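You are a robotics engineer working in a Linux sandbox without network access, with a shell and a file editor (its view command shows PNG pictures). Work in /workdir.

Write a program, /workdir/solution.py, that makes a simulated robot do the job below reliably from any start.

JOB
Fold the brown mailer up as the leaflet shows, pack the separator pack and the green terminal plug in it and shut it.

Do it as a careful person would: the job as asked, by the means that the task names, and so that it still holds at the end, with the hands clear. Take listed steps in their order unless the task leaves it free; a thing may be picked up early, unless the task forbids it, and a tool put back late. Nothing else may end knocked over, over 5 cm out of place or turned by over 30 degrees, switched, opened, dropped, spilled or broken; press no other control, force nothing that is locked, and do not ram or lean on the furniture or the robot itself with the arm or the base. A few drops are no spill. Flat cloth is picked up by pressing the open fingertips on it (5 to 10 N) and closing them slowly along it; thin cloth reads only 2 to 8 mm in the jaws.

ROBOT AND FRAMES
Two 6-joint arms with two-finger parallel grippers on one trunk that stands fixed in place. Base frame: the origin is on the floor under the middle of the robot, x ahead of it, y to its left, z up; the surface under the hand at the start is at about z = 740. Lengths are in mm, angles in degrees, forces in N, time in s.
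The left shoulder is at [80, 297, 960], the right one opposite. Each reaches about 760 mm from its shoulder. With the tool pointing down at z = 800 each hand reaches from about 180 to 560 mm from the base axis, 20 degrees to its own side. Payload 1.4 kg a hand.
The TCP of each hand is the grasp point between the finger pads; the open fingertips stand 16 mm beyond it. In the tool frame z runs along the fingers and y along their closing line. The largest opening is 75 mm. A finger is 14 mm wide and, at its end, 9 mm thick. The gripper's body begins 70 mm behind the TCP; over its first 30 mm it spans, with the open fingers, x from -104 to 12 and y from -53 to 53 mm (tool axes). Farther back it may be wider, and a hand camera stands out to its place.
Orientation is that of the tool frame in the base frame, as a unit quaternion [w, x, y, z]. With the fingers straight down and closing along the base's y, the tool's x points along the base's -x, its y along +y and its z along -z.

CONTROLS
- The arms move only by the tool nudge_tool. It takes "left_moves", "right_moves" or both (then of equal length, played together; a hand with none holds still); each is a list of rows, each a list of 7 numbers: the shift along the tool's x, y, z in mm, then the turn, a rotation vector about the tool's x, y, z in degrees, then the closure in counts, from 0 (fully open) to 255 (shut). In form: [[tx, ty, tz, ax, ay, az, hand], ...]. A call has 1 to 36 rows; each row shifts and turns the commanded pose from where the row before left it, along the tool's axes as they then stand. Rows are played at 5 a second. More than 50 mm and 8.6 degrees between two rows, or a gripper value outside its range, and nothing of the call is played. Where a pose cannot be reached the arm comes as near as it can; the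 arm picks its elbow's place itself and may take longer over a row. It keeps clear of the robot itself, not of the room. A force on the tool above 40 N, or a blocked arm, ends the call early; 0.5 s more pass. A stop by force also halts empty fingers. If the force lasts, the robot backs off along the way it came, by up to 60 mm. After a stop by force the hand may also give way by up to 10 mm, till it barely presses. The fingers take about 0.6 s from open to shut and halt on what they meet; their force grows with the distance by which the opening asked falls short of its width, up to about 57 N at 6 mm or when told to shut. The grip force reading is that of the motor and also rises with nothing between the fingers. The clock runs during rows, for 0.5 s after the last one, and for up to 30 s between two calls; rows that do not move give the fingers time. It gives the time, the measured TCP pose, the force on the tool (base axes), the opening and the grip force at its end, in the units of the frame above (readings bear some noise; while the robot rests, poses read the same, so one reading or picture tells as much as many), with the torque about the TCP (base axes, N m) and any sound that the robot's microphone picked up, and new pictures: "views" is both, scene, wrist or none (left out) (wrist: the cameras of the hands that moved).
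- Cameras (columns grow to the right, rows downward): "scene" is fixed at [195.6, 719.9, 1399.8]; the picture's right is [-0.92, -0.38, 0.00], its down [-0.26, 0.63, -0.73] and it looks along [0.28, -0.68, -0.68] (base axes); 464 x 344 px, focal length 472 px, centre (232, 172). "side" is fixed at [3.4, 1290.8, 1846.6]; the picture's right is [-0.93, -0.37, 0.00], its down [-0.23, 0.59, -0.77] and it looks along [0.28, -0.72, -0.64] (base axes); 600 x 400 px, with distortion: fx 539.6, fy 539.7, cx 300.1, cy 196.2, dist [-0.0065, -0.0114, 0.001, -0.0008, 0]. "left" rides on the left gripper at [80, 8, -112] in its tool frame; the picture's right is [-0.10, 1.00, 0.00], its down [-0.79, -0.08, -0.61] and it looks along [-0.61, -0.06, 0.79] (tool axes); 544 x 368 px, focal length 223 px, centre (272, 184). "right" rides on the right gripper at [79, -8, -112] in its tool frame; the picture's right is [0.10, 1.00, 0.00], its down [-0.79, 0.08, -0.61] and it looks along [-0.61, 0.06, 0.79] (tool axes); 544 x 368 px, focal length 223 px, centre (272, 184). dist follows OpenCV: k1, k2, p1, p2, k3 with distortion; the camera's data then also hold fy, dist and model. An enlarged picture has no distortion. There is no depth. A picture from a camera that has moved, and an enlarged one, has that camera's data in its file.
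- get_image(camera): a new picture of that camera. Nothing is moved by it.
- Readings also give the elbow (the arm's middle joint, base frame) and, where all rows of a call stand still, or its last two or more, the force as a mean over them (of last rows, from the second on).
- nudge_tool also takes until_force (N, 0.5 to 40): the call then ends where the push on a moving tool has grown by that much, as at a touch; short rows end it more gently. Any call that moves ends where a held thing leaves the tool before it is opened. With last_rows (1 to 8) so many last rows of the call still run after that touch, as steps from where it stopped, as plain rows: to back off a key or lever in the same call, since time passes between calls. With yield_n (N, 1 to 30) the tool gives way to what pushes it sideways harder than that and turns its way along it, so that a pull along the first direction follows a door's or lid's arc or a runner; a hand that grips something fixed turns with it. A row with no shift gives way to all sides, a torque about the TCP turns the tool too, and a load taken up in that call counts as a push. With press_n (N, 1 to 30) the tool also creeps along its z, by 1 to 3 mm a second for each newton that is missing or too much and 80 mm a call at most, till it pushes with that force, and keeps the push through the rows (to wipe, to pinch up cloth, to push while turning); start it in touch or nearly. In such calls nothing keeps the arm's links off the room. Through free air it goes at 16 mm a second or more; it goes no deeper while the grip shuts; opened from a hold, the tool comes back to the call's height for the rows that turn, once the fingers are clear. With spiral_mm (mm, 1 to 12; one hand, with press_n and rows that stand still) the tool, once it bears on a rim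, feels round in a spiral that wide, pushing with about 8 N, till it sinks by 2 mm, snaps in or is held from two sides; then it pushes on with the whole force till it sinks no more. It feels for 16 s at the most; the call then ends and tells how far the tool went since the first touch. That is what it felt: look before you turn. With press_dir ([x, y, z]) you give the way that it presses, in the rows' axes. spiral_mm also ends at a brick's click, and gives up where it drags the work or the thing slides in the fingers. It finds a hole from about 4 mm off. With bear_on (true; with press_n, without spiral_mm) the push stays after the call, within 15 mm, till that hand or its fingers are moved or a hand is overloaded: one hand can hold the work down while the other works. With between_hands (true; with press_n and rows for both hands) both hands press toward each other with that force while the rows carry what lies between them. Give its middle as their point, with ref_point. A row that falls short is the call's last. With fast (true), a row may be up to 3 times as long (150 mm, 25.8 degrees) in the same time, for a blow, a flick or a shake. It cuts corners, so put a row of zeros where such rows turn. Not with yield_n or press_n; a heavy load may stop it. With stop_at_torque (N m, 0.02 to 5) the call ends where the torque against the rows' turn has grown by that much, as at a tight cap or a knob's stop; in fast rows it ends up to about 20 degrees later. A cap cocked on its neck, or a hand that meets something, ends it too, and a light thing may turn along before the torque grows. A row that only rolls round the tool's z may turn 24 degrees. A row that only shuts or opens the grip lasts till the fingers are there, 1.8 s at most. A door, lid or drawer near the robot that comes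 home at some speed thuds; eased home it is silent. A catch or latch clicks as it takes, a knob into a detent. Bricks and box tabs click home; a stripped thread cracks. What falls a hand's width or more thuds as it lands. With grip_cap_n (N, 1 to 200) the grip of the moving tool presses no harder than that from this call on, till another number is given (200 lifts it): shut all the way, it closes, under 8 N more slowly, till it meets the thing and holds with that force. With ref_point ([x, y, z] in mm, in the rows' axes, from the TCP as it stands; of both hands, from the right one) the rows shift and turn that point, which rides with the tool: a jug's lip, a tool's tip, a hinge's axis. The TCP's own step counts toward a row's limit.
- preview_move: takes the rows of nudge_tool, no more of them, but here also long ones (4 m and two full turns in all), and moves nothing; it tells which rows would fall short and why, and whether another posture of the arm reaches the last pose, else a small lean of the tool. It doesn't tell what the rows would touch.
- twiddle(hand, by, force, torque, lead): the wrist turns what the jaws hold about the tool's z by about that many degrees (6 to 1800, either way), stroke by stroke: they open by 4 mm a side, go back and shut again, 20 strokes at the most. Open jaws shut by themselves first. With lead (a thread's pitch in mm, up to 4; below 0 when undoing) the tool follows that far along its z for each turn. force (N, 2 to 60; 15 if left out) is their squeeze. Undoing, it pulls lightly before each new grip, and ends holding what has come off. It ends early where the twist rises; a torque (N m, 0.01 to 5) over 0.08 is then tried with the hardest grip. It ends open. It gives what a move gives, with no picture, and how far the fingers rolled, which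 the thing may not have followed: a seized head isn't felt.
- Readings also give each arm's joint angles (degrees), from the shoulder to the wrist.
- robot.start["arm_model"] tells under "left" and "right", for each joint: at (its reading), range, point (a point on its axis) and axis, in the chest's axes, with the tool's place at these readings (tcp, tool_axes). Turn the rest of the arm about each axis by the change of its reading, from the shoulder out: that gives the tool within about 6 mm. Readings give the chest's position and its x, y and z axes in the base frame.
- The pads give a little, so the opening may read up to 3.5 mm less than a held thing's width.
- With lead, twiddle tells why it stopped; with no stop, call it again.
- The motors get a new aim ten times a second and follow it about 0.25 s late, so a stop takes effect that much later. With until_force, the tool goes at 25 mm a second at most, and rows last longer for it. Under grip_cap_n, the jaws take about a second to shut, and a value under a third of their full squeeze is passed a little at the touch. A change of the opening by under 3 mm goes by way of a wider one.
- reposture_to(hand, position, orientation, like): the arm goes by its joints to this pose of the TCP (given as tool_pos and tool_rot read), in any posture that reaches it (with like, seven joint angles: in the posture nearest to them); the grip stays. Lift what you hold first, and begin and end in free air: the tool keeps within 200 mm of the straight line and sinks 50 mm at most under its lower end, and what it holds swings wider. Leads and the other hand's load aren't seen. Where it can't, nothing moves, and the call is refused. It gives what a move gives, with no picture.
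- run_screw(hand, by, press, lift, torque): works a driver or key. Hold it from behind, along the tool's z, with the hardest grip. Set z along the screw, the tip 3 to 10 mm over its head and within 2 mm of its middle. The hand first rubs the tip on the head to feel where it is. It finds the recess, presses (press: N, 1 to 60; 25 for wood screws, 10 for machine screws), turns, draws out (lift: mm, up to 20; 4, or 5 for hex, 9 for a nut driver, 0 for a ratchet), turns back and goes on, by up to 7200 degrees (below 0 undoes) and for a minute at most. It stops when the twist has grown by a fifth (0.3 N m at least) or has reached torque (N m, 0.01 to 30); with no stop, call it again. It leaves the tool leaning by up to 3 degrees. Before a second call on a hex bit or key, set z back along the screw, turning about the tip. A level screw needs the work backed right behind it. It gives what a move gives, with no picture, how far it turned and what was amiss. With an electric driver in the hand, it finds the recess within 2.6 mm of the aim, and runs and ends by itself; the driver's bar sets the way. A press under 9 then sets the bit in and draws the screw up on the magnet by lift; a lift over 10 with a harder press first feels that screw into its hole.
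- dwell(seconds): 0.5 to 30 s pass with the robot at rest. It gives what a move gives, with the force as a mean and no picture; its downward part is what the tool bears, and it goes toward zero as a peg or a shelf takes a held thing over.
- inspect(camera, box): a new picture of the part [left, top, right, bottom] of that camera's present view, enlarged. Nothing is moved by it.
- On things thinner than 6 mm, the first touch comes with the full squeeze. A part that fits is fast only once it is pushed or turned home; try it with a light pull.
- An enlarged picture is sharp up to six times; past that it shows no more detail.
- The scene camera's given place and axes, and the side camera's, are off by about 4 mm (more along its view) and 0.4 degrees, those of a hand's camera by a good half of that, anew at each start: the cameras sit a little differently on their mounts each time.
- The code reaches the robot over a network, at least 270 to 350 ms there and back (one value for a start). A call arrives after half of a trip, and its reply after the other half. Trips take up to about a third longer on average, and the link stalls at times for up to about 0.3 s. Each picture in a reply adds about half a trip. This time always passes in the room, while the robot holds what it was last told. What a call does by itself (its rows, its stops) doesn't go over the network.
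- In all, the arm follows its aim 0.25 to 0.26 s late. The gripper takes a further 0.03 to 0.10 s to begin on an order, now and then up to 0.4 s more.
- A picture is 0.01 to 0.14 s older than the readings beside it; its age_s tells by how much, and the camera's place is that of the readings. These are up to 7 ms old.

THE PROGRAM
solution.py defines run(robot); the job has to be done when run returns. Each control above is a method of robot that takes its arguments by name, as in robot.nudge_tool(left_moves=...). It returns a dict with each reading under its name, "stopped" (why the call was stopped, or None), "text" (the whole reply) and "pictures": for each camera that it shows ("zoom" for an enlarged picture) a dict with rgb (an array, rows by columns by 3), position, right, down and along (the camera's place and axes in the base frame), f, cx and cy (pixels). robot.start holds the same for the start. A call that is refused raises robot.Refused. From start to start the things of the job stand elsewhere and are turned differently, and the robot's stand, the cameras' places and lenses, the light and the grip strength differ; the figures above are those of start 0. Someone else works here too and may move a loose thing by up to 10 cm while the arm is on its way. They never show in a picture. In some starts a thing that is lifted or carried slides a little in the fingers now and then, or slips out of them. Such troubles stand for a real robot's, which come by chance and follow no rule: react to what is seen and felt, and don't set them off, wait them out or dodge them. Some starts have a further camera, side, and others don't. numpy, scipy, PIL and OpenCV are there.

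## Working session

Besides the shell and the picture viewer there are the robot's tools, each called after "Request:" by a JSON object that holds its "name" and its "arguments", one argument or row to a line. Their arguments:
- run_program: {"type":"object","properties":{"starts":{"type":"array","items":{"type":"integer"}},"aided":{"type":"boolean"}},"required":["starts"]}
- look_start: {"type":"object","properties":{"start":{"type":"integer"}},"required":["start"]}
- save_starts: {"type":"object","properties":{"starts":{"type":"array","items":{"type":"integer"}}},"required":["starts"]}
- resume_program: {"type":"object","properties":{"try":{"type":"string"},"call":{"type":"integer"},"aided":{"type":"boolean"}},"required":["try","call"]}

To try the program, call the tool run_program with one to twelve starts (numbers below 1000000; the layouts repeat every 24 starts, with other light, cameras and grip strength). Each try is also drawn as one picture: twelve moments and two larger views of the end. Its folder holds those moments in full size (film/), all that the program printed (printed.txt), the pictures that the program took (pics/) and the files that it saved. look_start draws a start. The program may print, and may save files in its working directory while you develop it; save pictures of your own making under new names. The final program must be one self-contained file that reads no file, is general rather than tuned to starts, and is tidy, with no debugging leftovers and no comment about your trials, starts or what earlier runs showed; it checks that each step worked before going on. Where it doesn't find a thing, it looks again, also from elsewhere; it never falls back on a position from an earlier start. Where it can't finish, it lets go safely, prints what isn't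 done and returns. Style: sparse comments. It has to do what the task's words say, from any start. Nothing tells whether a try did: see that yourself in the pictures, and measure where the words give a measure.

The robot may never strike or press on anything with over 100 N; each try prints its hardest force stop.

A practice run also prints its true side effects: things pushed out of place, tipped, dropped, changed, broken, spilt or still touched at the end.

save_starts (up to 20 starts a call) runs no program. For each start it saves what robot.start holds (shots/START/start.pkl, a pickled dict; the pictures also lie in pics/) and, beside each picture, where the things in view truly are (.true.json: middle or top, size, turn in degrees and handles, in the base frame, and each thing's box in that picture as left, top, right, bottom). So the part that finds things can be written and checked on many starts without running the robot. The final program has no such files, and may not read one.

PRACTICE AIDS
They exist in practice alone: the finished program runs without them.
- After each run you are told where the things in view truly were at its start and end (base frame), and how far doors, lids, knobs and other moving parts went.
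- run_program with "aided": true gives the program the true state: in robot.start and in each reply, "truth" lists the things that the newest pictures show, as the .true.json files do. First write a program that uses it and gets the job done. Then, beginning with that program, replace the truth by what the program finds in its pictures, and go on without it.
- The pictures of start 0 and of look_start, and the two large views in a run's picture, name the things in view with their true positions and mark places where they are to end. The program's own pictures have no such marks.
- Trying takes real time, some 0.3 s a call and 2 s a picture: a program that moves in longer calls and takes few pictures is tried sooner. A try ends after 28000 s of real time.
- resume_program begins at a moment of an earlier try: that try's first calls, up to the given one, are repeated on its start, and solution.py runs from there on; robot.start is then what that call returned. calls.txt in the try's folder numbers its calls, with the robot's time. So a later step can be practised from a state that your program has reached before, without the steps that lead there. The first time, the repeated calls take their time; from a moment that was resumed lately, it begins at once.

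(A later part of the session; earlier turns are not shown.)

Request:
{"name": "run_program", "arguments": {
  "starts": [120,121,122,123,124,125,126,127,128,129,130,93],
  "aided": true
}}

```text
start 120: the program ran to its end; ended at 1298 s after 900 calls; force stops 0; side effects: none; picture: runs/092_start120/film.png
truly, at the start (base frame, mm): brown mailer middle [403.0, 155.0, 741.0], turned -104.0 degrees; separator pack middle [547.0, 253.0, 751.0], turned -73.0 degrees; brown mailer inside top [407.0, 154.0, 742.0], turned -104.0 degrees; green terminal plug middle [335.0, -138.0, 749.0], turned 96.0 degrees; brown mailer right inner wall middle [360.0, -19.0, 741.0], turned to 0.0 degrees (shut 90.0, open 0.0); brown mailer right front ear middle [298.0, 71.0, 741.0], turned to -0.0 degrees (shut 90.0, open 0.0); brown mailer right wall top middle [367.0, 11.0, 741.0], turned to 0.0 degrees (shut 90.0, open 0.0); brown mailer right outer wall middle [375.0, 43.0, 741.0], turned to -0.0 degrees (shut 90.0, open 0.0); brown mailer left front ear middle [350.0, 279.0, 741.0], turned to -0.0 degrees (shut 90.0, open 0.0); brown mailer right back ear middle [457.0, 32.0, 741.0], turned to 0.0 degrees (shut 90.0, open 0.0); brown mailer front wall middle [323.0, 175.0, 741.0], turned to 0.0 degrees (shut 90.0, open 0.0); brown mailer left outer wall middle [432.0, 268.0, 741.0], turned to 0.0 degrees (shut 90.0, open 0.0); brown mailer left wall top middle [440.0, 299.0, 741.0], turned to 0.0 degrees (shut 90.0, open 0.0); brown mailer left inner wall middle [447.0, 330.0, 741.0], turned to 0.0 degrees (shut 90.0, open 0.0); brown mailer back wall middle [485.0, 135.0, 741.0], turned to -0.0 degrees (shut 90.0, open 0.0); brown mailer right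 lid wing middle [541.0, 18.0, 741.0], turned to 0.0 degrees (shut 90.0, open 0.0)
truly, at the end (base frame, mm): brown mailer middle [488.0, -103.0, 741.0], turned -35.0 degrees; separator pack middle [465.0, -89.0, 751.0], turned 52.0 degrees; green terminal plug middle [507.0, -120.0, 751.0], turned 57.0 degrees; brown mailer left wall top middle [419.0, -55.0, 801.0], turned to 86.2 degrees (shut 90.0, open 0.0); brown mailer left lid wing middle [427.0, -59.0, 777.0], turned to 97.2 degrees (shut 90.0, open 0.0); brown mailer left outer wall middle [417.0, -54.0, 771.0], turned to 89.6 degrees (shut 90.0, open 0.0); brown mailer left inner wall middle [421.0, -57.0, 772.0], turned to 93.1 degrees (shut 90.0, open 0.0); brown mailer left back ear middle [436.0, -30.0, 770.0], turned to 89.5 degrees (shut 90.0, open 0.0); brown mailer left front ear middle [402.0, -79.0, 769.0], turned to 89.5 degrees (shut 90.0, open 0.0); brown mailer front wall middle [457.0, -146.0, 771.0], turned to 91.3 degrees (shut 90.0, open 0.0); brown mailer tuck flap middle [459.0, -145.0, 770.0], turned to 86.7 degrees (shut 90.0, open 0.0); brown mailer right front ear middle [539.0, -175.0, 769.0], turned to 89.5 degrees (shut 90.0, open 0.0); brown mailer lid middle [489.0, -101.0, 799.0], turned to 92.8 degrees (shut 90.0, open 0.0); brown mailer right wall top middle [556.0, -151.0, 801.0], turned to 84.2 degrees (shut 90.0, open 0.0); brown mailer right lid wing middle [551.0, -145.0, 777.0], turned to 94.5 degrees (shut 90.0, open 0.0); brown mailer right inner wall middle [554.0, -149.0, 772.0], turned to 95.1 degrees (shut 90.0, open 0.0)
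truly, parts that move: brown mailer right inner wall turns from 90 (shut) to 0 (open) degrees: 0 at the start, -0.1 to 128.9 on the way, 95.1 at the end; brown mailer right front ear turns from 90 (shut) to 0 (open) degrees: -0 at the start, -9.2 to 160.4 on the way, 89.5 at the end; brown mailer right wall top turns from 90 (shut) to 0 (open) degrees: 0 at the start, 0 to 88.3 on the way, 84.2 at the end; brown mailer right outer wall turns from 90 (shut) to 0 (open) degrees: -0 at the start, -1.3 to 90.4 on the way, 89.6 at the end; brown mailer left front ear turns from 90 (shut) to 0 (open) degrees: -0 at the start, -9.2 to 172 on the way, 89.5 at the end; brown mailer right back ear turns from 90 (shut) to 0 (open) degrees: 0 at the start, 0 to 172 on the way, 89.5 at the end; brown mailer front wall turns from 90 (shut) to 0 (open) degrees: 0 at the start, 0 to 145.5 on the way, 91.3 at the end; brown mailer left outer wall turns from 90 (shut) to 0 (open) degrees: 0 at the start, -0.5 to 90.6 on the way, 89.6 at the end
END

start 121: the program ran to its end; ended at 1176 s after 789 calls; force stops 0; side effects: none; picture: runs/092_start121/film.png
truly, at the start (base frame, mm): brown mailer middle [434.0, -81.0, 741.0], turned -86.0 degrees; separator pack middle [439.0, 273.0, 749.0], turned 173.0 degrees; brown mailer inside top [438.0, -81.0, 742.0], turned -86.0 degrees; green terminal plug middle [620.0, -382.0, 749.0], turned 138.0 degrees; brown mailer right inner wall middle [448.0, -261.0, 741.0], turned to 0.0 degrees (shut 90.0, open 0.0); brown mailer right front ear middle [361.0, -194.0, 741.0], turned to -0.0 degrees (shut 90.0, open 0.0); brown mailer right wall top middle [445.0, -229.0, 741.0], turned to 0.0 degrees (shut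 90.0, open 0.0); brown mailer right outer wall middle [443.0, -197.0, 741.0], turned to -0.0 degrees (shut 90.0, open 0.0); brown mailer left inner wall middle [421.0, 98.0, 741.0], turned to 0.0 degrees (shut 90.0, open 0.0)
truly, at the end (base frame, mm): brown mailer middle [480.0, -77.0, 741.0], turned -34.0 degrees; separator pack middle [461.0, -69.0, 751.0], turned -125.0 degrees; brown mailer inside top [482.0, -74.0, 742.0], turned -34.0 degrees; green terminal plug middle [504.0, -95.0, 751.0], turned -124.0 degrees; brown mailer left wall top middle [410.0, -30.0, 801.0], turned to 85.9 degrees (shut 90.0, open 0.0); brown mailer left lid wing middle [417.0, -34.0, 778.0], turned to 93.5 degrees (shut 90.0, open 0.0); brown mailer left outer wall middle [409.0, -29.0, 771.0], turned to 89.6 degrees (shut 90.0, open 0.0); brown mailer left inner wall middle [413.0, -31.0, 772.0], turned to 93.4 degrees (shut 90.0, open 0.0); brown mailer tuck flap middle [451.0, -119.0, 773.0], turned to 88.9 degrees (shut 90.0, open 0.0); brown mailer front wall middle [450.0, -121.0, 771.0], turned to 90.8 degrees (shut 90.0, open 0.0); brown mailer left back ear middle [428.0, -5.0, 770.0], turned to 89.5 degrees (shut 90.0, open 0.0); brown mailer left front ear middle [394.0, -54.0, 769.0], turned to 89.5 degrees (shut 90.0, open 0.0); brown mailer right front ear middle [532.0, -149.0, 769.0], turned to 89.5 degrees (shut 90.0, open 0.0); brown mailer lid middle [480.0, -76.0, 801.0], turned to 90.7 degrees (shut 90.0, open 0.0); brown mailer right wall top middle [549.0, -124.0, 801.0], turned to 84.5 degrees (shut 90.0, open 0.0); brown mailer right lid wing middle [542.0, -119.0, 778.0], turned to 97.4 degrees (shut 90.0, open 0.0)
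truly, parts that move: brown mailer right inner wall turns from 90 (shut) to 0 (open) degrees: 0 at the start, 0 to 132.5 on the way, 94.7 at the end; brown mailer right front ear turns from 90 (shut) to 0 (open) degrees: -0 at the start, -12.6 to 159.4 on the way, 89.5 at the end; brown mailer right wall top turns from 90 (shut) to 0 (open) degrees: 0 at the start, 0 to 88 on the way, 84.5 at the end; brown mailer right outer wall turns from 90 (shut) to 0 (open) degrees: -0 at the start, -0.3 to 90.4 on the way, 89.6 at the end; brown mailer left inner wall turns from 90 (shut) to 0 (open) degrees: 0 at the start, -0.2 to 129.6 on the way, 93.4 at the end; brown mailer left wall top turns from 90 (shut) to 0 (open) degrees: 0 at the start, 0 to 88 on the way, 85.9 at the end; brown mailer left front ear turns from 90 (shut) to 0 (open) degrees: -0 at the start, -12.6 to 169.5 on the way, 89.5 at the end; brown mailer left outer wall turns from 90 (shut) to 0 (open) degrees: -0 at the start, -0.1 to 90.4 on the way, 89.6 at the end
END

start 122: the program ran to its end; ended at 262 s after 197 calls; force stops 0; side effects: none; picture: runs/092_start122/film.png
truly, at the start (base frame, mm): brown mailer middle [412.0, -16.0, 741.0], turned 70.0 degrees; separator pack middle [369.0, 322.0, 749.0], turned -143.0 degrees; brown mailer inside top [408.0, -15.0, 742.0], turned 70.0 degrees; green terminal plug middle [483.0, -297.0, 749.0], turned 92.0 degrees; brown mailer right lid wing middle [289.0, 135.0, 741.0], turned to 0.0 degrees (shut 90.0, open 0.0); brown mailer left back ear middle [299.0, -88.0, 741.0], turned to 0.0 degrees (shut 90.0, open 0.0); brown mailer left outer wall middle [373.0, -125.0, 741.0], turned to -0.0 degrees (shut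 90.0, open 0.0); brown mailer left wall top middle [362.0, -155.0, 741.0], turned to 0.0 degrees (shut 90.0, open 0.0); brown mailer right back ear middle [372.0, 113.0, 741.0], turned to 0.0 degrees (shut 90.0, open 0.0); brown mailer left inner wall middle [351.0, -185.0, 741.0], turned to 0.0 degrees (shut 90.0, open 0.0); brown mailer left lid wing middle [221.0, -53.0, 741.0], turned to 0.0 degrees (shut 90.0, open 0.0); brown mailer lid middle [256.0, 41.0, 741.0], turned to -0.0 degrees (shut 90.0, open 0.0); brown mailer back wall middle [334.0, 13.0, 741.0], turned to -0.0 degrees (shut 90.0, open 0.0); brown mailer tuck flap middle [182.0, 68.0, 741.0], turned to -0.0 degrees (shut 90.0, open 0.0); brown mailer left front ear middle [453.0, -144.0, 741.0], turned to -0.0 degrees (shut 90.0, open 0.0); brown mailer right outer wall middle [452.0, 93.0, 741.0], turned to -0.0 degrees (shut 90.0, open 0.0)
truly, at the end (base frame, mm): brown mailer middle [267.0, -28.0, 741.0], turned -64.0 degrees; separator pack middle [378.0, 391.0, 749.0], turned -180.0 degrees; brown mailer inside top [271.0, -27.0, 742.0], turned -64.0 degrees; green terminal plug middle [375.0, -390.0, 749.0], turned 180.0 degrees; brown mailer left lid wing middle [374.0, 134.0, 741.0], turned to 0.0 degrees (shut 90.0, open 0.0); brown mailer left back ear middle [294.0, 103.0, 741.0], turned to 0.0 degrees (shut 90.0, open 0.0); brown mailer lid middle [416.0, 44.0, 741.0], turned to 0.0 degrees (shut 90.0, open 0.0); brown mailer tuck flap middle [488.0, 78.0, 741.0], turned to 0.0 degrees (shut 90.0, open 0.0); brown mailer back wall middle [342.0, 8.0, 741.0], turned to -0.0 degrees (shut 90.0, open 0.0); brown mailer left outer wall middle [216.0, 76.0, 741.0], turned to -0.0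 degrees (shut 90.0, open 0.0); brown mailer left inner wall middle [188.0, 134.0, 741.0], turned to 0.0 degrees (shut 90.0, open 0.0); brown mailer left wall top middle [202.0, 105.0, 741.0], turned to -0.0 degrees (shut 90.0, open 0.0); brown mailer right lid wing middle [461.0, -46.0, 741.0], turned to 0.0 degrees (shut 90.0, open 0.0); brown mailer right back ear middle [387.0, -89.0, 741.0], turned to 0.2 degrees (shut 90.0, open 0.0); brown mailer left front ear middle [147.0, 32.0, 741.0], turned to 0.0 degrees (shut 90.0, open 0.0); brown mailer front wall middle [192.0, -65.0, 741.0], turned to -0.0 degrees (shut 90.0, open 0.0)
truly, parts that move: brown mailer right lid wing turns from 90 (shut) to 0 (open) degrees: 0 at the start, 0 to 0 on the way, 0 at the end; brown mailer left back ear turns from 90 (shut) to 0 (open) degrees: 0 at the start, 0 to 0 on the way, 0 at the end; brown mailer left outer wall turns from 90 (shut) to 0 (open) degrees: -0 at the start, -0.1 to -0 on the way, -0 at the end; brown mailer left wall top turns from 90 (shut) to 0 (open) degrees: 0 at the start, 0 to 0 on the way, -0 at the end; brown mailer right back ear turns from 90 (shut) to 0 (open) degrees: 0 at the start, 0 to 0.2 on the way, 0.2 at the end; brown mailer left inner wall turns from 90 (shut) to 0 (open) degrees: 0 at the start, 0 to 0.1 on the way, 0 at the end; brown mailer left lid wing turns from 90 (shut) to 0 (open) degrees: 0 at the start, 0 to 0 on the way, 0 at the end; brown mailer lid turns from 90 (shut) to 0 (open) degrees: -0 at the start, -0 to -0 on the way, 0 at the end
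BUG ValueError('setting an array element with a sequence. Th

start 123: the program ran to its end; ended at 1240 s after 856 calls; force stops 0; side effects: none; picture: runs/092_start123/film.png
truly, at the start (base frame, mm): brown mailer middle [353.0, -88.0, 741.0], turned -74.0 degrees; separator pack middle [385.0, 239.0, 749.0], turned -57.0 degrees; brown mailer inside top [357.0, -86.0, 742.0], turned -74.0 degrees; green terminal plug middle [540.0, -348.0, 749.0], turned -56.0 degrees; brown mailer left inner wall middle [303.0, 86.0, 741.0], turned to 0.0 degrees (shut 90.0, open 0.0); brown mailer left wall top middle [312.0, 55.0, 741.0], turned to 0.0 degrees (shut 90.0, open 0.0); brown mailer left outer wall middle [321.0, 24.0, 741.0], turned to -0.0 degrees (shut 90.0, open 0.0); brown mailer left front ear middle [245.0, -7.0, 741.0], turned to -0.0 degrees (shut 90.0, open 0.0); brown mailer left back ear middle [402.0, 38.0, 741.0], turned to 0.0 degrees (shut 90.0, open 0.0); brown mailer front wall middle [273.0, -110.0, 741.0], turned to 0.0 degrees (shut 90.0, open 0.0); brown mailer back wall middle [433.0, -64.0, 741.0], turned to -0.0 degrees (shut 90.0, open 0.0); brown mailer left lid wing middle [486.0, 55.0, 741.0], turned to 0.0 degrees (shut 90.0, open 0.0); brown mailer lid middle [512.0, -42.0, 741.0], turned to -0.0 degrees (shut 90.0, open 0.0); brown mailer right front ear middle [304.0, -213.0, 741.0], turned to -0.0 degrees (shut 90.0, open 0.0); brown mailer right inner wall middle [403.0, -261.0, 741.0], turned to 0.0 degrees (shut 90.0, open 0.0); brown mailer right outer wall middle [385.0, -199.0, 741.0], turned to -0.0 degrees (shut 90.0, open 0.0)
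truly, at the end (base frame, mm): brown mailer middle [494.0, -89.0, 741.0], turned -37.0 degrees; separator pack middle [474.0, -75.0, 751.0], turned 50.0 degrees; brown mailer inside top [496.0, -86.0, 742.0], turned -37.0 degrees; green terminal plug middle [515.0, -108.0, 751.0], turned 55.0 degrees; brown mailer left wall top middle [427.0, -39.0, 801.0], turned to 87.3 degrees (shut 90.0, open 0.0); brown mailer left lid wing middle [434.0, -42.0, 777.0], turned to 92.6 degrees (shut 90.0, open 0.0); brown mailer left outer wall middle [425.0, -37.0, 771.0], turned to 89.6 degrees (shut 90.0, open 0.0); brown mailer left inner wall middle [429.0, -40.0, 772.0], turned to 92.0 degrees (shut 90.0, open 0.0); brown mailer left back ear middle [445.0, -14.0, 770.0], turned to 89.5 degrees (shut 90.0, open 0.0); brown mailer front wall middle [462.0, -131.0, 771.0], turned to 91.3 degrees (shut 90.0, open 0.0); brown mailer left front ear middle [409.0, -62.0, 769.0], turned to 89.5 degrees (shut 90.0, open 0.0); brown mailer tuck flap middle [463.0, -130.0, 770.0], turned to 86.6 degrees (shut 90.0, open 0.0); brown mailer right front ear middle [542.0, -163.0, 769.0], turned to 89.5 degrees (shut 90.0, open 0.0); brown mailer right wall top middle [560.0, -140.0, 801.0], turned to 85.9 degrees (shut 90.0, open 0.0); brown mailer lid middle [495.0, -88.0, 799.0], turned to 92.8 degrees (shut 90.0, open 0.0); brown mailer right lid wing middle [555.0, -134.0, 777.0], turned to 94.5 degrees (shut 90.0, open 0.0)
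truly, parts that move: brown mailer left inner wall turns from 90 (shut) to 0 (open) degrees: 0 at the start, -0.6 to 129.4 on the way, 92 at the end; brown mailer left wall top turns from 90 (shut) to 0 (open) degrees: 0 at the start, 0 to 89.2 on the way, 87.3 at the end; brown mailer left outer wall turns from 90 (shut) to 0 (open) degrees: -0 at the start, -0.4 to 90.4 on the way, 89.6 at the end; brown mailer left front ear turns from 90 (shut) to 0 (open) degrees: -0 at the start, -10.6 to 168.2 on the way, 89.5 at the end; brown mailer left back ear turns from 90 (shut) to 0 (open) degrees: 0 at the start, 0 to 172 on the way, 89.5 at the end; brown mailer front wall turns from 90 (shut) to 0 (open) degrees: 0 at the start, 0 to 146.2 on the way, 91.3 at the end; brown mailer back wall turns from 90 (shut) to 0 (open) degrees: -0 at the start, -0.7 to 90.1 on the way, 89.3 at the end; brown mailer left lid wing turns from 90 (shut) to 0 (open) degrees: 0 at the start, -7.3 to 156 on the way, 92.6 at the end
END

start 124: the program ran to its end; ended at 1188 s after 816 calls; force stops 0; side effects: none; picture: runs/092_start124/film.png
truly, at the start (base frame, mm): brown mailer middle [442.0, -9.0, 741.0], turned -110.0 degrees; separator pack middle [488.0, 365.0, 749.0], turned -32.0 degrees; brown mailer inside top [446.0, -10.0, 742.0], turned -110.0 degrees; green terminal plug middle [474.0, -227.0, 749.0], turned 5.0 degrees; brown mailer left front ear middle [403.0, 120.0, 741.0], turned to -0.0 degrees (shut 90.0, open 0.0); brown mailer left wall top middle [494.0, 130.0, 741.0], turned to 0.0 degrees (shut 90.0, open 0.0); brown mailer left outer wall middle [483.0, 100.0, 741.0], turned to -0.0 degrees (shut 90.0, open 0.0);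 brown mailer left inner wall middle [505.0, 160.0, 741.0], turned to 0.0 degrees (shut 90.0, open 0.0); brown mailer front wall middle [364.0, 20.0, 741.0], turned to 0.0 degrees (shut 90.0, open 0.0); brown mailer left back ear middle [556.0, 62.0, 741.0], turned to 0.0 degrees (shut 90.0, open 0.0); brown mailer right front ear middle [328.0, -81.0, 741.0], turned to -0.0 degrees (shut 90.0, open 0.0); brown mailer back wall middle [520.0, -38.0, 741.0], turned to -0.0 degrees (shut 90.0, open 0.0); brown mailer right outer wall middle [401.0, -118.0, 741.0], turned to -0.0 degrees (shut 90.0, open 0.0); brown mailer left lid wing middle [634.0, 26.0, 741.0], turned to 0.0 degrees (shut 90.0, open 0.0); brown mailer right wall top middle [390.0, -148.0, 741.0], turned to 0.0 degrees (shut 90.0, open 0.0); brown mailer right back ear middle [481.0, -138.0, 741.0], turned to 0.0 degrees (shut 90.0, open 0.0)
truly, at the end (base frame, mm): brown mailer middle [489.0, -101.0, 741.0], turned -35.0 degrees; separator pack middle [471.0, -86.0, 751.0], turned 55.0 degrees; brown mailer inside top [491.0, -98.0, 742.0], turned -35.0 degrees; green terminal plug middle [512.0, -118.0, 751.0], turned 57.0 degrees; brown mailer left wall top middle [420.0, -54.0, 801.0], turned to 85.5 degrees (shut 90.0, open 0.0); brown mailer left lid wing middle [428.0, -57.0, 777.0], turned to 95.6 degrees (shut 90.0, open 0.0); brown mailer left outer wall middle [418.0, -52.0, 771.0], turned to 89.6 degrees (shut 90.0, open 0.0); brown mailer left inner wall middle [422.0, -55.0, 772.0], turned to 93.8 degrees (shut 90.0, open 0.0); brown mailer left back ear middle [437.0, -29.0, 770.0], turned to 89.5 degrees (shut 90.0, open 0.0); brown mailer front wall middle [459.0, -145.0, 771.0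], turned to 91.3 degrees (shut 90.0, open 0.0); brown mailer left front ear middle [403.0, -78.0, 769.0], turned to 89.5 degrees (shut 90.0, open 0.0); brown mailer tuck flap middle [460.0, -143.0, 770.0], turned to 86.7 degrees (shut 90.0, open 0.0); brown mailer right front ear middle [541.0, -173.0, 769.0], turned to 89.5 degrees (shut 90.0, open 0.0); brown mailer lid middle [490.0, -100.0, 799.0], turned to 92.8 degrees (shut 90.0, open 0.0); brown mailer right wall top middle [558.0, -149.0, 801.0], turned to 84.0 degrees (shut 90.0, open 0.0); brown mailer right lid wing middle [552.0, -143.0, 777.0], turned to 95.9 degrees (shut 90.0, open 0.0)
truly, parts that move: brown mailer left front ear turns from 90 (shut) to 0 (open) degrees: -0 at the start, -11.7 to 172 on the way, 89.5 at the end; brown mailer left wall top turns from 90 (shut) to 0 (open) degrees: 0 at the start, 0 to 87.8 on the way, 85.5 at the end; brown mailer left outer wall turns from 90 (shut) to 0 (open) degrees: -0 at the start, -0.3 to 90.6 on the way, 89.6 at the end; brown mailer left inner wall turns from 90 (shut) to 0 (open) degrees: 0 at the start, -0.3 to 133 on the way, 93.8 at the end; brown mailer front wall turns from 90 (shut) to 0 (open) degrees: 0 at the start, 0 to 146.7 on the way, 91.3 at the end; brown mailer left back ear turns from 90 (shut) to 0 (open) degrees: 0 at the start, 0 to 172 on the way, 89.5 at the end; brown mailer right front ear turns from 90 (shut) to 0 (open) degrees: -0 at the start, -11.7 to 157.5 on the way, 89.5 at the end; brown mailer back wall turns from 90 (shut) to 0 (open) degrees: -0 at the start, -0.3 to 91.1 on the way, 89.2 at the end
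END

start 125: the program ran to its end; ended at 1409 s after 1003 calls; force stops 0; side effects: none; picture: runs/092_start125/film.png
truly, at the start (base frame, mm): brown mailer middle [318.0, -19.0, 741.0], turned 23.0 degrees; separator pack middle [451.0, 201.0, 749.0], turned 121.0 degrees; brown mailer inside top [316.0, -15.0, 742.0], turned 23.0 degrees; green terminal plug middle [334.0, -290.0, 749.0], turned 95.0 degrees; brown mailer front wall middle [351.0, -95.0, 741.0], turned to 0.0 degrees (shut 90.0, open 0.0); brown mailer left front ear middle [252.0, -136.0, 741.0], turned to -0.0 degrees (shut 90.0, open 0.0); brown mailer right front ear middle [448.0, -51.0, 741.0], turned to -0.0 degrees (shut 90.0, open 0.0); brown mailer left outer wall middle [211.0, -65.0, 741.0], turned to -0.0 degrees (shut 90.0, open 0.0); brown mailer left wall top middle [182.0, -78.0, 741.0], turned to -0.0 degrees (shut 90.0, open 0.0); brown mailer left inner wall middle [152.0, -90.0, 741.0], turned to -0.0 degrees (shut 90.0, open 0.0); brown mailer right outer wall middle [424.0, 27.0, 741.0], turned to -0.0 degrees (shut 90.0, open 0.0); brown mailer back wall middle [284.0, 58.0, 741.0], turned to -0.0 degrees (shut 90.0, open 0.0); brown mailer left back ear middle [187.0, 14.0, 741.0], turned to 0.0 degrees (shut 90.0, open 0.0); brown mailer right wall top middle [454.0, 40.0, 741.0], turned to 0.0 degrees (shut 90.0, open 0.0); brown mailer right inner wall middle [483.0, 53.0, 741.0], turned to 0.0 degrees (shut 90.0, open 0.0); brown mailer right back ear middle [383.0, 99.0, 741.0], turned to 0.0 degrees (shut 90.0, open 0.0)
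truly, at the end (base frame, mm): brown mailer middle [464.0, -104.0, 741.0], turned -35.0 degrees; separator pack middle [444.0, -91.0, 751.0], turned -128.0 degrees; brown mailer inside top [466.0, -101.0, 742.0], turned -35.0 degrees; green terminal plug middle [489.0, -120.0, 751.0], turned -124.0 degrees; brown mailer left wall top middle [395.0, -56.0, 801.0], turned to 87.0 degrees (shut 90.0, open 0.0); brown mailer left lid wing middle [402.0, -60.0, 779.0], turned to 93.1 degrees (shut 90.0, open 0.0); brown mailer left outer wall middle [393.0, -55.0, 771.0], turned to 89.6 degrees (shut 90.0, open 0.0); brown mailer left inner wall middle [398.0, -58.0, 772.0], turned to 92.3 degrees (shut 90.0, open 0.0); brown mailer left back ear middle [413.0, -31.0, 770.0], turned to 89.5 degrees (shut 90.0, open 0.0); brown mailer tuck flap middle [435.0, -146.0, 774.0], turned to 88.6 degrees (shut 90.0, open 0.0); brown mailer left front ear middle [379.0, -81.0, 769.0], turned to 89.5 degrees (shut 90.0, open 0.0); brown mailer front wall middle [434.0, -147.0, 771.0], turned to 91.3 degrees (shut 90.0, open 0.0); brown mailer right front ear middle [516.0, -176.0, 769.0], turned to 89.5 degrees (shut 90.0, open 0.0); brown mailer lid middle [465.0, -102.0, 801.0], turned to 91.0 degrees (shut 90.0, open 0.0); brown mailer right wall top middle [533.0, -151.0, 801.0], turned to 85.2 degrees (shut 90.0, open 0.0); brown mailer right lid wing middle [526.0, -145.0, 779.0], turned to 98.4 degrees (shut 90.0, open 0.0)
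truly, parts that move: brown mailer front wall turns from 90 (shut) to 0 (open) degrees: 0 at the start, 0 to 146.1 on the way, 91.3 at the end; brown mailer left front ear turns from 90 (shut) to 0 (open) degrees: -0 at the start, -10.5 to 168.4 on the way, 89.5 at the end; brown mailer right front ear turns from 90 (shut) to 0 (open) degrees: -0 at the start, -10.5 to 156.7 on the way, 89.5 at the end; brown mailer left outer wall turns from 90 (shut) to 0 (open) degrees: -0 at the start, -0.2 to 90.4 on the way, 89.6 at the end; brown mailer left wall top turns from 90 (shut) to 0 (open) degrees: -0 at the start, -0 to 89 on the way, 87 at the end; brown mailer left inner wall turns from 90 (shut) to 0 (open) degrees: -0 at the start, -0.4 to 128.1 on the way, 92.3 at the end; brown mailer right outer wall turns from 90 (shut) to 0 (open) degrees: -0 at the start, -0.6 to 90.4 on the way, 89.6 at the end; brown mailer back wall turns from 90 (shut) to 0 (open) degrees: -0 at the start, -0.6 to 89.9 on the way, 89.1 at the end
END

start 126: the program ran to its end; ended at 1273 s after 856 calls; force stops 0; side effects: none; picture: runs/092_start126/film.png
truly, at the start (base frame, mm): brown mailer middle [440.0, -86.0, 741.0], turned -84.0 degrees; separator pack middle [561.0, 171.0, 749.0], turned -100.0 degrees; brown mailer inside top [444.0, -85.0, 742.0], turned -84.0 degrees; green terminal plug middle [341.0, -320.0, 749.0], turned -149.0 degrees; brown mailer right front ear middle [371.0, -201.0, 741.0], turned to -0.0 degrees (shut 90.0, open 0.0); brown mailer front wall middle [358.0, -95.0, 741.0], turned to 0.0 degrees (shut 90.0, open 0.0); brown mailer right outer wall middle [453.0, -201.0, 741.0], turned to -0.0 degrees (shut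 90.0, open 0.0); brown mailer right wall top middle [457.0, -233.0, 741.0], turned to 0.0 degrees (shut 90.0, open 0.0); brown mailer right inner wall middle [460.0, -265.0, 741.0], turned to 0.0 degrees (shut 90.0, open 0.0); brown mailer right back ear middle [534.0, -183.0, 741.0], turned to 0.0 degrees (shut 90.0, open 0.0); brown mailer left front ear middle [347.0, 11.0, 741.0], turned to -0.0 degrees (shut 90.0, open 0.0); brown mailer back wall middle [523.0, -77.0, 741.0], turned to -0.0 degrees (shut 90.0, open 0.0); brown mailer left outer wall middle [428.0, 29.0, 741.0], turned to -0.0 degrees (shut 90.0, open 0.0); brown mailer right lid wing middle [617.0, -167.0, 741.0], turned to 0.0 degrees (shut 90.0, open 0.0); brown mailer left wall top middle [424.0, 61.0, 741.0], turned to 0.0 degrees (shut 90.0, open 0.0); brown mailer left back ear middle [510.0, 29.0, 741.0], turned to 0.0 degrees (shut 90.0, open 0.0)
truly, at the end (base frame, mm): brown mailer middle [466.0, -85.0, 741.0], turned -35.0 degrees; separator pack middle [441.0, -67.0, 751.0], turned 53.0 degrees; green terminal plug middle [488.0, -99.0, 751.0], turned -124.0 degrees; brown mailer left wall top middle [398.0, -37.0, 801.0], turned to 89.0 degrees (shut 90.0, open 0.0); brown mailer left lid wing middle [405.0, -41.0, 777.0], turned to 94.0 degrees (shut 90.0, open 0.0); brown mailer left outer wall middle [396.0, -36.0, 771.0], turned to 89.6 degrees (shut 90.0, open 0.0); brown mailer front wall middle [436.0, -129.0, 771.0], turned to 90.2 degrees (shut 90.0, open 0.0); brown mailer left inner wall middle [400.0, -39.0, 772.0], turned to 90.3 degrees (shut 90.0, open 0.0); brown mailer tuck flap middle [437.0, -127.0, 770.0], turned to 87.6 degrees (shut 90.0, open 0.0); brown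 mailer right front ear middle [518.0, -158.0, 769.0], turned to 89.5 degrees (shut 90.0, open 0.0); brown mailer left back ear middle [415.0, -13.0, 769.0], turned to 89.5 degrees (shut 90.0, open 0.0); brown mailer left front ear middle [381.0, -62.0, 769.0], turned to 89.5 degrees (shut 90.0, open 0.0); brown mailer right wall top middle [535.0, -133.0, 801.0], turned to 85.8 degrees (shut 90.0, open 0.0); brown mailer lid middle [467.0, -84.0, 799.0], turned to 91.9 degrees (shut 90.0, open 0.0); brown mailer right lid wing middle [527.0, -127.0, 777.0], turned to 99.3 degrees (shut 90.0, open 0.0); brown mailer right inner wall middle [533.0, -132.0, 772.0], turned to 93.5 degrees (shut 90.0, open 0.0)
truly, parts that move: brown mailer right front ear turns from 90 (shut) to 0 (open) degrees: -0 at the start, -11 to 158.4 on the way, 89.5 at the end; brown mailer front wall turns from 90 (shut) to 0 (open) degrees: 0 at the start, -0.1 to 146.4 on the way, 90.2 at the end; brown mailer right outer wall turns from 90 (shut) to 0 (open) degrees: -0 at the start, -0.5 to 90.5 on the way, 89.6 at the end; brown mailer right wall top turns from 90 (shut) to 0 (open) degrees: 0 at the start, -1.2 to 88.6 on the way, 85.8 at the end; brown mailer right inner wall turns from 90 (shut) to 0 (open) degrees: 0 at the start, 0 to 129.7 on the way, 93.5 at the end; brown mailer right back ear turns from 90 (shut) to 0 (open) degrees: 0 at the start, 0 to 172 on the way, 89.5 at the end; brown mailer left front ear turns from 90 (shut) to 0 (open) degrees: -0 at the start, -11 to 170.2 on the way, 89.5 at the end; brown mailer back wall turns from 90 (shut) to 0 (open) degrees: -0 at the start, -0.6 to 90.5 on the way, 90.3 at the end
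END

start 127: the program ran to its end; ended at 1334 s after 930 calls; force stops 0; side effects: none; picture: runs/092_start127/film.png
truly, at the start (base frame, mm): brown mailer middle [469.0, -5.0, 741.0], turned 144.0 degrees; separator pack middle [357.0, 368.0, 749.0], turned 137.0 degrees; brown mailer inside top [467.0, -9.0, 742.0], turned 144.0 degrees; green terminal plug middle [442.0, -306.0, 749.0], turned 157.0 degrees; brown mailer lid middle [372.0, -140.0, 741.0], turned to -0.0 degrees (shut 90.0, open 0.0); brown mailer tuck flap middle [326.0, -205.0, 741.0], turned to -0.0 degrees (shut 90.0, open 0.0); brown mailer left lid wing middle [453.0, -199.0, 741.0], turned to 0.0 degrees (shut 90.0, open 0.0); brown mailer back wall middle [420.0, -73.0, 741.0], turned to -0.0 degrees (shut 90.0, open 0.0); brown mailer right lid wing middle [290.0, -83.0, 741.0], turned to 0.0 degrees (shut 90.0, open 0.0); brown mailer right inner wall middle [322.0, 99.0, 741.0], turned to 0.0 degrees (shut 90.0, open 0.0); brown mailer left back ear middle [508.0, -134.0, 741.0], turned to 0.0 degrees (shut 90.0, open 0.0); brown mailer right wall top middle [348.0, 81.0, 741.0], turned to 0.0 degrees (shut 90.0, open 0.0); brown mailer right outer wall middle [375.0, 62.0, 741.0], turned to -0.0 degrees (shut 90.0, open 0.0); brown mailer right back ear middle [334.0, -10.0, 741.0], turned to 0.0 degrees (shut 90.0, open 0.0); brown mailer right front ear middle [430.0, 123.0, 741.0], turned to -0.0 degrees (shut 90.0, open 0.0); brown mailer left outer wall middle [563.0, -73.0, 741.0], turned to -0.0 degrees (shut 90.0, open 0.0)
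truly, at the end (base frame, mm): brown mailer middle [468.0, -114.0, 741.0], turned -38.0 degrees; separator pack middle [451.0, -105.0, 751.0], turned -131.0 degrees; brown mailer inside top [471.0, -111.0, 742.0], turned -38.0 degrees; green terminal plug middle [491.0, -138.0, 751.0], turned -127.0 degrees; brown mailer left wall top middle [402.0, -62.0, 801.0], turned to 86.9 degrees (shut 90.0, open 0.0); brown mailer left lid wing middle [409.0, -66.0, 778.0], turned to 94.1 degrees (shut 90.0, open 0.0); brown mailer front wall middle [436.0, -155.0, 771.0], turned to 91.3 degrees (shut 90.0, open 0.0); brown mailer tuck flap middle [437.0, -154.0, 772.0], turned to 87.8 degrees (shut 90.0, open 0.0); brown mailer left outer wall middle [400.0, -61.0, 771.0], turned to 89.6 degrees (shut 90.0, open 0.0); brown mailer left inner wall middle [404.0, -64.0, 772.0], turned to 92.4 degrees (shut 90.0, open 0.0); brown mailer left back ear middle [421.0, -38.0, 770.0], turned to 89.5 degrees (shut 90.0, open 0.0); brown mailer right front ear middle [516.0, -189.0, 769.0], turned to 89.5 degrees (shut 90.0, open 0.0); brown mailer left front ear middle [384.0, -85.0, 769.0], turned to 89.5 degrees (shut 90.0, open 0.0); brown mailer right wall top middle [534.0, -166.0, 801.0], turned to 86.1 degrees (shut 90.0, open 0.0); brown mailer lid middle [469.0, -112.0, 800.0], turned to 91.7 degrees (shut 90.0, open 0.0); brown mailer right lid wing middle [527.0, -159.0, 778.0], turned to 98.9 degrees (shut 90.0, open 0.0)
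truly, parts that move: brown mailer lid turns from 90 (shut) to 0 (open) degrees: -0 at the start, -2.4 to 97.5 on the way, 91.7 at the end; brown mailer tuck flap turns from 90 (shut) to 0 (open) degrees: -0 at the start, -0.3 to 105.9 on the way, 87.8 at the end; brown mailer left lid wing turns from 90 (shut) to 0 (open) degrees: 0 at the start, -0.4 to 159.1 on the way, 94.1 at the end; brown mailer back wall turns from 90 (shut) to 0 (open) degrees: -0 at the start, -0.6 to 89.6 on the way, 89.2 at the end; brown mailer right lid wing turns from 90 (shut) to 0 (open) degrees: 0 at the start, 0 to 165.8 on the way, 98.9 at the end; brown mailer right inner wall turns from 90 (shut) to 0 (open) degrees: 0 at the start, 0 to 128.7 on the way, 93.2 at the end; brown mailer left back ear turns from 90 (shut) to 0 (open) degrees: 0 at the start, 0 to 172 on the way, 89.5 at the end; brown mailer right wall top turns from 90 (shut) to 0 (open) degrees: 0 at the start, 0 to 89.2 on the way, 86.1 at the end
END

start 128: the program ran to its end; ended at 1301 s after 869 calls; force stops 0; side effects: none; picture: runs/092_start128/film.png
truly, at the start (base frame, mm): brown mailer middle [408.0, -68.0, 741.0], turned -111.0 degrees; separator pack middle [403.0, 297.0, 749.0], turned -116.0 degrees; brown mailer inside top [412.0, -69.0, 742.0], turned -111.0 degrees; green terminal plug middle [478.0, -288.0, 749.0], turned 170.0 degrees; brown mailer left front ear middle [369.0, 61.0, 741.0], turned to -0.0 degrees (shut 90.0, open 0.0); brown mailer front wall middle [330.0, -38.0, 741.0], turned to 0.0 degrees (shut 90.0, open 0.0); brown mailer left outer wall middle [449.0, 41.0, 741.0], turned to -0.0 degrees (shut 90.0, open 0.0); brown mailer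 left wall top middle [460.0, 71.0, 741.0], turned to 0.0 degrees (shut 90.0, open 0.0); brown mailer left inner wall middle [472.0, 101.0, 741.0], turned to 0.0 degrees (shut 90.0, open 0.0); brown mailer left back ear middle [522.0, 3.0, 741.0], turned to 0.0 degrees (shut 90.0, open 0.0); brown mailer right front ear middle [294.0, -139.0, 741.0], turned to -0.0 degrees (shut 90.0, open 0.0); brown mailer back wall middle [486.0, -97.0, 741.0], turned to -0.0 degrees (shut 90.0, open 0.0); brown mailer right outer wall middle [367.0, -176.0, 741.0], turned to -0.0 degrees (shut 90.0, open 0.0); brown mailer right wall top middle [356.0, -206.0, 741.0], turned to 0.0 degrees (shut 90.0, open 0.0); brown mailer right inner wall middle [344.0, -236.0, 741.0], turned to 0.0 degrees (shut 90.0, open 0.0); brown mailer left lid wing middle [600.0, -33.0, 741.0], turned to 0.0 degrees (shut 90.0, open 0.0)
truly, at the end (base frame, mm): brown mailer middle [478.0, -80.0, 741.0], turned -36.0 degrees; separator pack middle [463.0, -60.0, 751.0], turned -128.0 degrees; brown mailer inside top [480.0, -77.0, 742.0], turned -36.0 degrees; green terminal plug middle [502.0, -95.0, 751.0], turned -124.0 degrees; brown mailer left wall top middle [410.0, -31.0, 801.0], turned to 86.3 degrees (shut 90.0, open 0.0); brown mailer left lid wing middle [416.0, -35.0, 778.0], turned to 91.0 degrees (shut 90.0, open 0.0); brown mailer left outer wall middle [408.0, -30.0, 771.0], turned to 89.6 degrees (shut 90.0, open 0.0); brown mailer left inner wall middle [412.0, -33.0, 772.0], turned to 93.0 degrees (shut 90.0, open 0.0); brown mailer tuck flap middle [449.0, -122.0, 773.0], turned to 88.2 degrees (shut 90.0, open 0.0); brown mailer front wall middle [447.0, -123.0, 771.0], turned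 to 91.2 degrees (shut 90.0, open 0.0); brown mailer left back ear middle [428.0, -7.0, 770.0], turned to 89.5 degrees (shut 90.0, open 0.0); brown mailer left front ear middle [393.0, -56.0, 769.0], turned to 89.5 degrees (shut 90.0, open 0.0); brown mailer right front ear middle [529.0, -153.0, 769.0], turned to 89.5 degrees (shut 90.0, open 0.0); brown mailer right wall top middle [546.0, -129.0, 801.0], turned to 83.9 degrees (shut 90.0, open 0.0); brown mailer lid middle [479.0, -79.0, 801.0], turned to 91.4 degrees (shut 90.0, open 0.0); brown mailer right lid wing middle [541.0, -124.0, 778.0], turned to 92.9 degrees (shut 90.0, open 0.0)
truly, parts that move: brown mailer left front ear turns from 90 (shut) to 0 (open) degrees: -0 at the start, -9.5 to 167.9 on the way, 89.5 at the end; brown mailer front wall turns from 90 (shut) to 0 (open) degrees: 0 at the start, 0 to 145.7 on the way, 91.2 at the end; brown mailer left outer wall turns from 90 (shut) to 0 (open) degrees: -0 at the start, -0.2 to 90.4 on the way, 89.6 at the end; brown mailer left wall top turns from 90 (shut) to 0 (open) degrees: 0 at the start, 0 to 89.2 on the way, 86.3 at the end; brown mailer left inner wall turns from 90 (shut) to 0 (open) degrees: 0 at the start, -1 to 127.8 on the way, 93 at the end; brown mailer left back ear turns from 90 (shut) to 0 (open) degrees: 0 at the start, 0 to 164.1 on the way, 89.5 at the end; brown mailer right front ear turns from 90 (shut) to 0 (open) degrees: -0 at the start, -9.5 to 157.4 on the way, 89.5 at the end; brown mailer back wall turns from 90 (shut) to 0 (open) degrees: -0 at the start, -0.4 to 91.1 on the way, 89.2 at the end
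END

start 129: the program ran to its end; ended at 1294 s after 928 calls; force stops 0; side effects: none; picture: runs/092_start129/film.png
truly, at the start (base frame, mm): brown mailer middle [478.0, 61.0, 741.0], turned 149.0 degrees; separator pack middle [482.0, 275.0, 749.0], turned 154.0 degrees; brown mailer inside top [475.0, 58.0, 742.0], turned 149.0 degrees; green terminal plug middle [466.0, -331.0, 749.0], turned -19.0 degrees; brown mailer tuck flap middle [352.0, -149.0, 741.0], turned to -0.0 degrees (shut 90.0, open 0.0); brown mailer lid middle [392.0, -81.0, 741.0], turned to -0.0 degrees (shut 90.0, open 0.0); brown mailer right lid wing middle [306.0, -31.0, 741.0], turned to 0.0 degrees (shut 90.0, open 0.0); brown mailer back wall middle [435.0, -11.0, 741.0], turned to -0.0 degrees (shut 90.0, open 0.0); brown mailer left lid wing middle [478.0, -134.0, 741.0], turned to 0.0 degrees (shut 90.0, open 0.0); brown mailer right back ear middle [344.0, 46.0, 741.0], turned to 0.0 degrees (shut 90.0, open 0.0); brown mailer left back ear middle [527.0, -64.0, 741.0], turned to 0.0 degrees (shut 90.0, open 0.0); brown mailer right outer wall middle [378.0, 121.0, 741.0], turned to -0.0 degrees (shut 90.0, open 0.0); brown mailer right wall top middle [350.0, 137.0, 741.0], turned to 0.0 degrees (shut 90.0, open 0.0); brown mailer right inner wall middle [323.0, 153.0, 741.0], turned to 0.0 degrees (shut 90.0, open 0.0); brown mailer left outer wall middle [577.0, 2.0, 741.0], turned to -0.0 degrees (shut 90.0, open 0.0); brown mailer left wall top middle [605.0, -15.0, 741.0], turned to 0.0 degrees (shut 90.0, open 0.0)
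truly, at the end (base frame, mm): brown mailer middle [486.0, -90.0, 741.0], turned -33.0 degrees; brown mailer inside top [488.0, -87.0, 742.0], turned -33.0 degrees; green terminal plug middle [508.0, -109.0, 751.0], turned 59.0 degrees; brown mailer left wall top middle [415.0, -45.0, 801.0], turned to 85.5 degrees (shut 90.0, open 0.0); brown mailer left lid wing middle [423.0, -48.0, 778.0], turned to 94.9 degrees (shut 90.0, open 0.0); brown mailer left outer wall middle [413.0, -44.0, 771.0], turned to 89.6 degrees (shut 90.0, open 0.0); brown mailer left inner wall middle [418.0, -46.0, 772.0], turned to 93.8 degrees (shut 90.0, open 0.0); brown mailer left back ear middle [432.0, -19.0, 770.0], turned to 89.5 degrees (shut 90.0, open 0.0); brown mailer front wall middle [457.0, -135.0, 771.0], turned to 91.3 degrees (shut 90.0, open 0.0); brown mailer tuck flap middle [458.0, -133.0, 773.0], turned to 88.0 degrees (shut 90.0, open 0.0); brown mailer left front ear middle [400.0, -70.0, 769.0], turned to 89.5 degrees (shut 90.0, open 0.0); brown mailer lid middle [487.0, -88.0, 800.0], turned to 91.6 degrees (shut 90.0, open 0.0); brown mailer right wall top middle [556.0, -135.0, 801.0], turned to 85.4 degrees (shut 90.0, open 0.0); brown mailer right lid wing middle [550.0, -130.0, 778.0], turned to 94.9 degrees (shut 90.0, open 0.0); brown mailer right inner wall middle [554.0, -134.0, 772.0], turned to 93.9 degrees (shut 90.0, open 0.0); brown mailer right outer wall middle [558.0, -137.0, 771.0], turned to 89.6 degrees (shut 90.0, open 0.0)
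truly, parts that move: brown mailer tuck flap turns from 90 (shut) to 0 (open) degrees: -0 at the start, -0 to 108.7 on the way, 88 at the end; brown mailer lid turns from 90 (shut) to 0 (open) degrees: -0 at the start, -1.9 to 96.9 on the way, 91.6 at the end; brown mailer right lid wing turns from 90 (shut) to 0 (open) degrees: 0 at the start, -0.7 to 165.4 on the way, 94.9 at the end; brown mailer back wall turns from 90 (shut) to 0 (open) degrees: -0 at the start, -0.6 to 90.5 on the way, 89.1 at the end; brown mailer left lid wing turns from 90 (shut) to 0 (open) degrees: 0 at the start, -0.7 to 162.4 on the way, 94.9 at the end; brown mailer right back ear turns from 90 (shut) to 0 (open) degrees: 0 at the start, 0 to 172 on the way, 89.5 at the end; brown mailer left back ear turns from 90 (shut) to 0 (open) degrees: 0 at the start, 0 to 172 on the way, 89.5 at the end; brown mailer right outer wall turns from 90 (shut) to 0 (open) degrees: -0 at the start, -0.5 to 90.4 on the way, 89.6 at the end
END

start 130: the program ran to its end; ended at 1221 s after 829 calls; force stops 0; side effects: none; picture: runs/092_start130/film.png
truly, at the start (base frame, mm): brown mailer middle [431.0, 133.0, 741.0], turned -126.0 degrees; separator pack middle [579.0, 369.0, 749.0], turned 26.0 degrees; brown mailer inside top [434.0, 131.0, 742.0], turned -126.0 degrees; green terminal plug middle [475.0, -260.0, 749.0], turned 25.0 degrees; brown mailer left front ear middle [426.0, 268.0, 741.0], turned to -0.0 degrees (shut 90.0, open 0.0); brown mailer left inner wall middle [535.0, 280.0, 741.0], turned to 0.0 degrees (shut 90.0, open 0.0)
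truly, at the end (base frame, mm): brown mailer middle [474.0, -86.0, 741.0], turned -36.0 degrees; separator pack middle [450.0, -66.0, 751.0], turned 50.0 degrees; brown mailer inside top [476.0, -83.0, 742.0], turned -36.0 degrees; green terminal plug middle [493.0, -103.0, 751.0], turned 56.0 degrees; brown mailer left wall top middle [406.0, -37.0, 801.0], turned to 86.3 degrees (shut 90.0, open 0.0); brown mailer left lid wing middle [413.0, -40.0, 777.0], turned to 94.9 degrees (shut 90.0, open 0.0); brown mailer left outer wall middle [404.0, -35.0, 771.0], turned to 89.6 degrees (shut 90.0, open 0.0); brown mailer left inner wall middle [408.0, -38.0, 772.0], turned to 93.0 degrees (shut 90.0, open 0.0); brown mailer left back ear middle [424.0, -12.0, 770.0], turned to 89.5 degrees (shut 90.0, open 0.0); brown mailer left front ear middle [389.0, -61.0, 769.0], turned to 89.5 degrees (shut 90.0, open 0.0); brown mailer front wall middle [443.0, -129.0, 771.0], turned to 91.3 degrees (shut 90.0, open 0.0); brown mailer tuck flap middle [444.0, -127.0, 770.0], turned to 86.6 degrees (shut 90.0, open 0.0); brown mailer right front ear middle [524.0, -159.0, 769.0], turned to 89.5 degrees (shut 90.0, open 0.0); brown mailer lid middle [475.0, -84.0, 799.0], turned to 92.9 degrees (shut 90.0, open 0.0); brown mailer right wall top middle [542.0, -135.0, 801.0], turned to 83.3 degrees (shut 90.0, open 0.0); brown mailer right lid wing middle [536.0, -129.0, 777.0], turned to 94.7 degrees (shut 90.0, open 0.0)
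truly, parts that move: brown mailer left front ear turns from 90 (shut) to 0 (open) degrees: -0 at the start, -12.8 to 169.2 on the way, 89.5 at the end; brown mailer left inner wall turns from 90 (shut) to 0 (open) degrees: 0 at the start, -0.4 to 129.5 on the way, 93 at the end; brown mailer front wall turns from 90 (shut) to 0 (open) degrees: 0 at the start, 0 to 147.2 on the way, 91.3 at the end; brown mailer right inner wall turns from 90 (shut) to 0 (open) degrees: 0 at the start, 0 to 130.4 on the way, 96 at the end; brown mailer right wall top turns from 90 (shut) to 0 (open) degrees: 0 at the start, 0 to 87.8 on the way, 83.3 at the end; brown mailer right back ear turns from 90 (shut) to 0 (open) degrees: 0 at the start, 0 to 172 on the way, 89.5 at the end; brown mailer right outer wall turns from 90 (shut) to 0 (open) degrees: -0 at the start, -0.2 to 90.4 on the way, 89.6 at the end; brown mailer left outer wall turns from 90 (shut) to 0 (open) degrees: -0 at the start, -0.1 to 90.4 on the way, 89.6 at the end
END

start 93: the program ran to its end; ended at 1366 s after 964 calls; force stops 0; side effects: none; picture: runs/092_start93/film.png
truly, at the start (base frame, mm): brown mailer middle [473.0, -40.0, 741.0], turned -157.0 degrees; separator pack middle [456.0, 230.0, 749.0], turned 46.0 degrees; brown mailer inside top [475.0, -44.0, 742.0], turned -157.0 degrees; green terminal plug middle [451.0, -345.0, 749.0], turned -5.0 degrees; brown mailer right back ear middle [406.0, -157.0, 741.0], turned to 0.0 degrees (shut 90.0, open 0.0); brown mailer right inner wall middle [307.0, -109.0, 741.0], turned to 0.0 degrees (shut 90.0, open 0.0); brown mailer right lid wing middle [445.0, -233.0, 741.0], turned to 0.0 degrees (shut 90.0,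 open 0.0); brown mailer right wall top middle [336.0, -97.0, 741.0], turned to 0.0 degrees (shut 90.0, open 0.0); brown mailer right outer wall middle [366.0, -84.0, 741.0], turned to -0.0 degrees (shut 90.0, open 0.0); brown mailer back wall middle [505.0, -117.0, 741.0], turned to -0.0 degrees (shut 90.0, open 0.0); brown mailer lid middle [537.0, -193.0, 741.0], turned to -0.0 degrees (shut 90.0, open 0.0); brown mailer right front ear middle [343.0, -5.0, 741.0], turned to -0.0 degrees (shut 90.0, open 0.0); brown mailer tuck flap middle [567.0, -266.0, 741.0], turned to -0.0 degrees (shut 90.0, open 0.0); brown mailer front wall middle [441.0, 37.0, 741.0], turned to 0.0 degrees (shut 90.0, open 0.0); brown mailer left lid wing middle [629.0, -156.0, 741.0], turned to 0.0 degrees (shut 90.0, open 0.0); brown mailer left back ear middle [603.0, -75.0, 741.0], turned to 0.0 degrees (shut 90.0, open 0.0)
truly, at the end (base frame, mm): brown mailer middle [469.0, -92.0, 741.0], turned -37.0 degrees; separator pack middle [452.0, -75.0, 751.0], turned 52.0 degrees; brown mailer inside top [471.0, -88.0, 742.0], turned -37.0 degrees; green terminal plug middle [492.0, -107.0, 751.0], turned 54.0 degrees; brown mailer left wall top middle [401.0, -42.0, 801.0], turned to 85.5 degrees (shut 90.0, open 0.0); brown mailer left lid wing middle [408.0, -47.0, 778.0], turned to 95.8 degrees (shut 90.0, open 0.0); brown mailer left outer wall middle [400.0, -40.0, 771.0], turned to 89.6 degrees (shut 90.0, open 0.0); brown mailer left inner wall middle [404.0, -43.0, 772.0], turned to 93.8 degrees (shut 90.0, open 0.0); brown mailer left front ear middle [384.0, -66.0, 769.0], turned to 89.5 degrees (shut 90.0, open 0.0); brown mailer front wall middle [437.0, -134.0, 771.0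], turned to 90.1 degrees (shut 90.0, open 0.0); brown mailer tuck flap middle [438.0, -133.0, 772.0], turned to 88.9 degrees (shut 90.0, open 0.0); brown mailer left back ear middle [419.0, -18.0, 769.0], turned to 89.5 degrees (shut 90.0, open 0.0); brown mailer right front ear middle [518.0, -165.0, 769.0], turned to 89.5 degrees (shut 90.0, open 0.0); brown mailer right wall top middle [536.0, -141.0, 801.0], turned to 86.4 degrees (shut 90.0, open 0.0); brown mailer lid middle [469.0, -91.0, 800.0], turned to 90.7 degrees (shut 90.0, open 0.0); brown mailer right lid wing middle [528.0, -136.0, 778.0], turned to 98.8 degrees (shut 90.0, open 0.0)
truly, parts that move: brown mailer right back ear turns from 90 (shut) to 0 (open) degrees: 0 at the start, 0 to 172 on the way, 89.5 at the end; brown mailer right inner wall turns from 90 (shut) to 0 (open) degrees: 0 at the start, -0.1 to 128.9 on the way, 92.9 at the end; brown mailer right lid wing turns from 90 (shut) to 0 (open) degrees: 0 at the start, 0 to 165.6 on the way, 98.8 at the end; brown mailer right wall top turns from 90 (shut) to 0 (open) degrees: 0 at the start, 0 to 88.8 on the way, 86.4 at the end; brown mailer right outer wall turns from 90 (shut) to 0 (open) degrees: -0 at the start, -0.2 to 90.4 on the way, 89.6 at the end; brown mailer back wall turns from 90 (shut) to 0 (open) degrees: -0 at the start, -0.9 to 90.5 on the way, 90.3 at the end; brown mailer lid turns from 90 (shut) to 0 (open) degrees: -0 at the start, -1.5 to 97.5 on the way, 90.7 at the end; brown mailer right front ear turns from 90 (shut) to 0 (open) degrees: -0 at the start, -11.2 to 157.6 on the way, 89.5 at the end
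END
```

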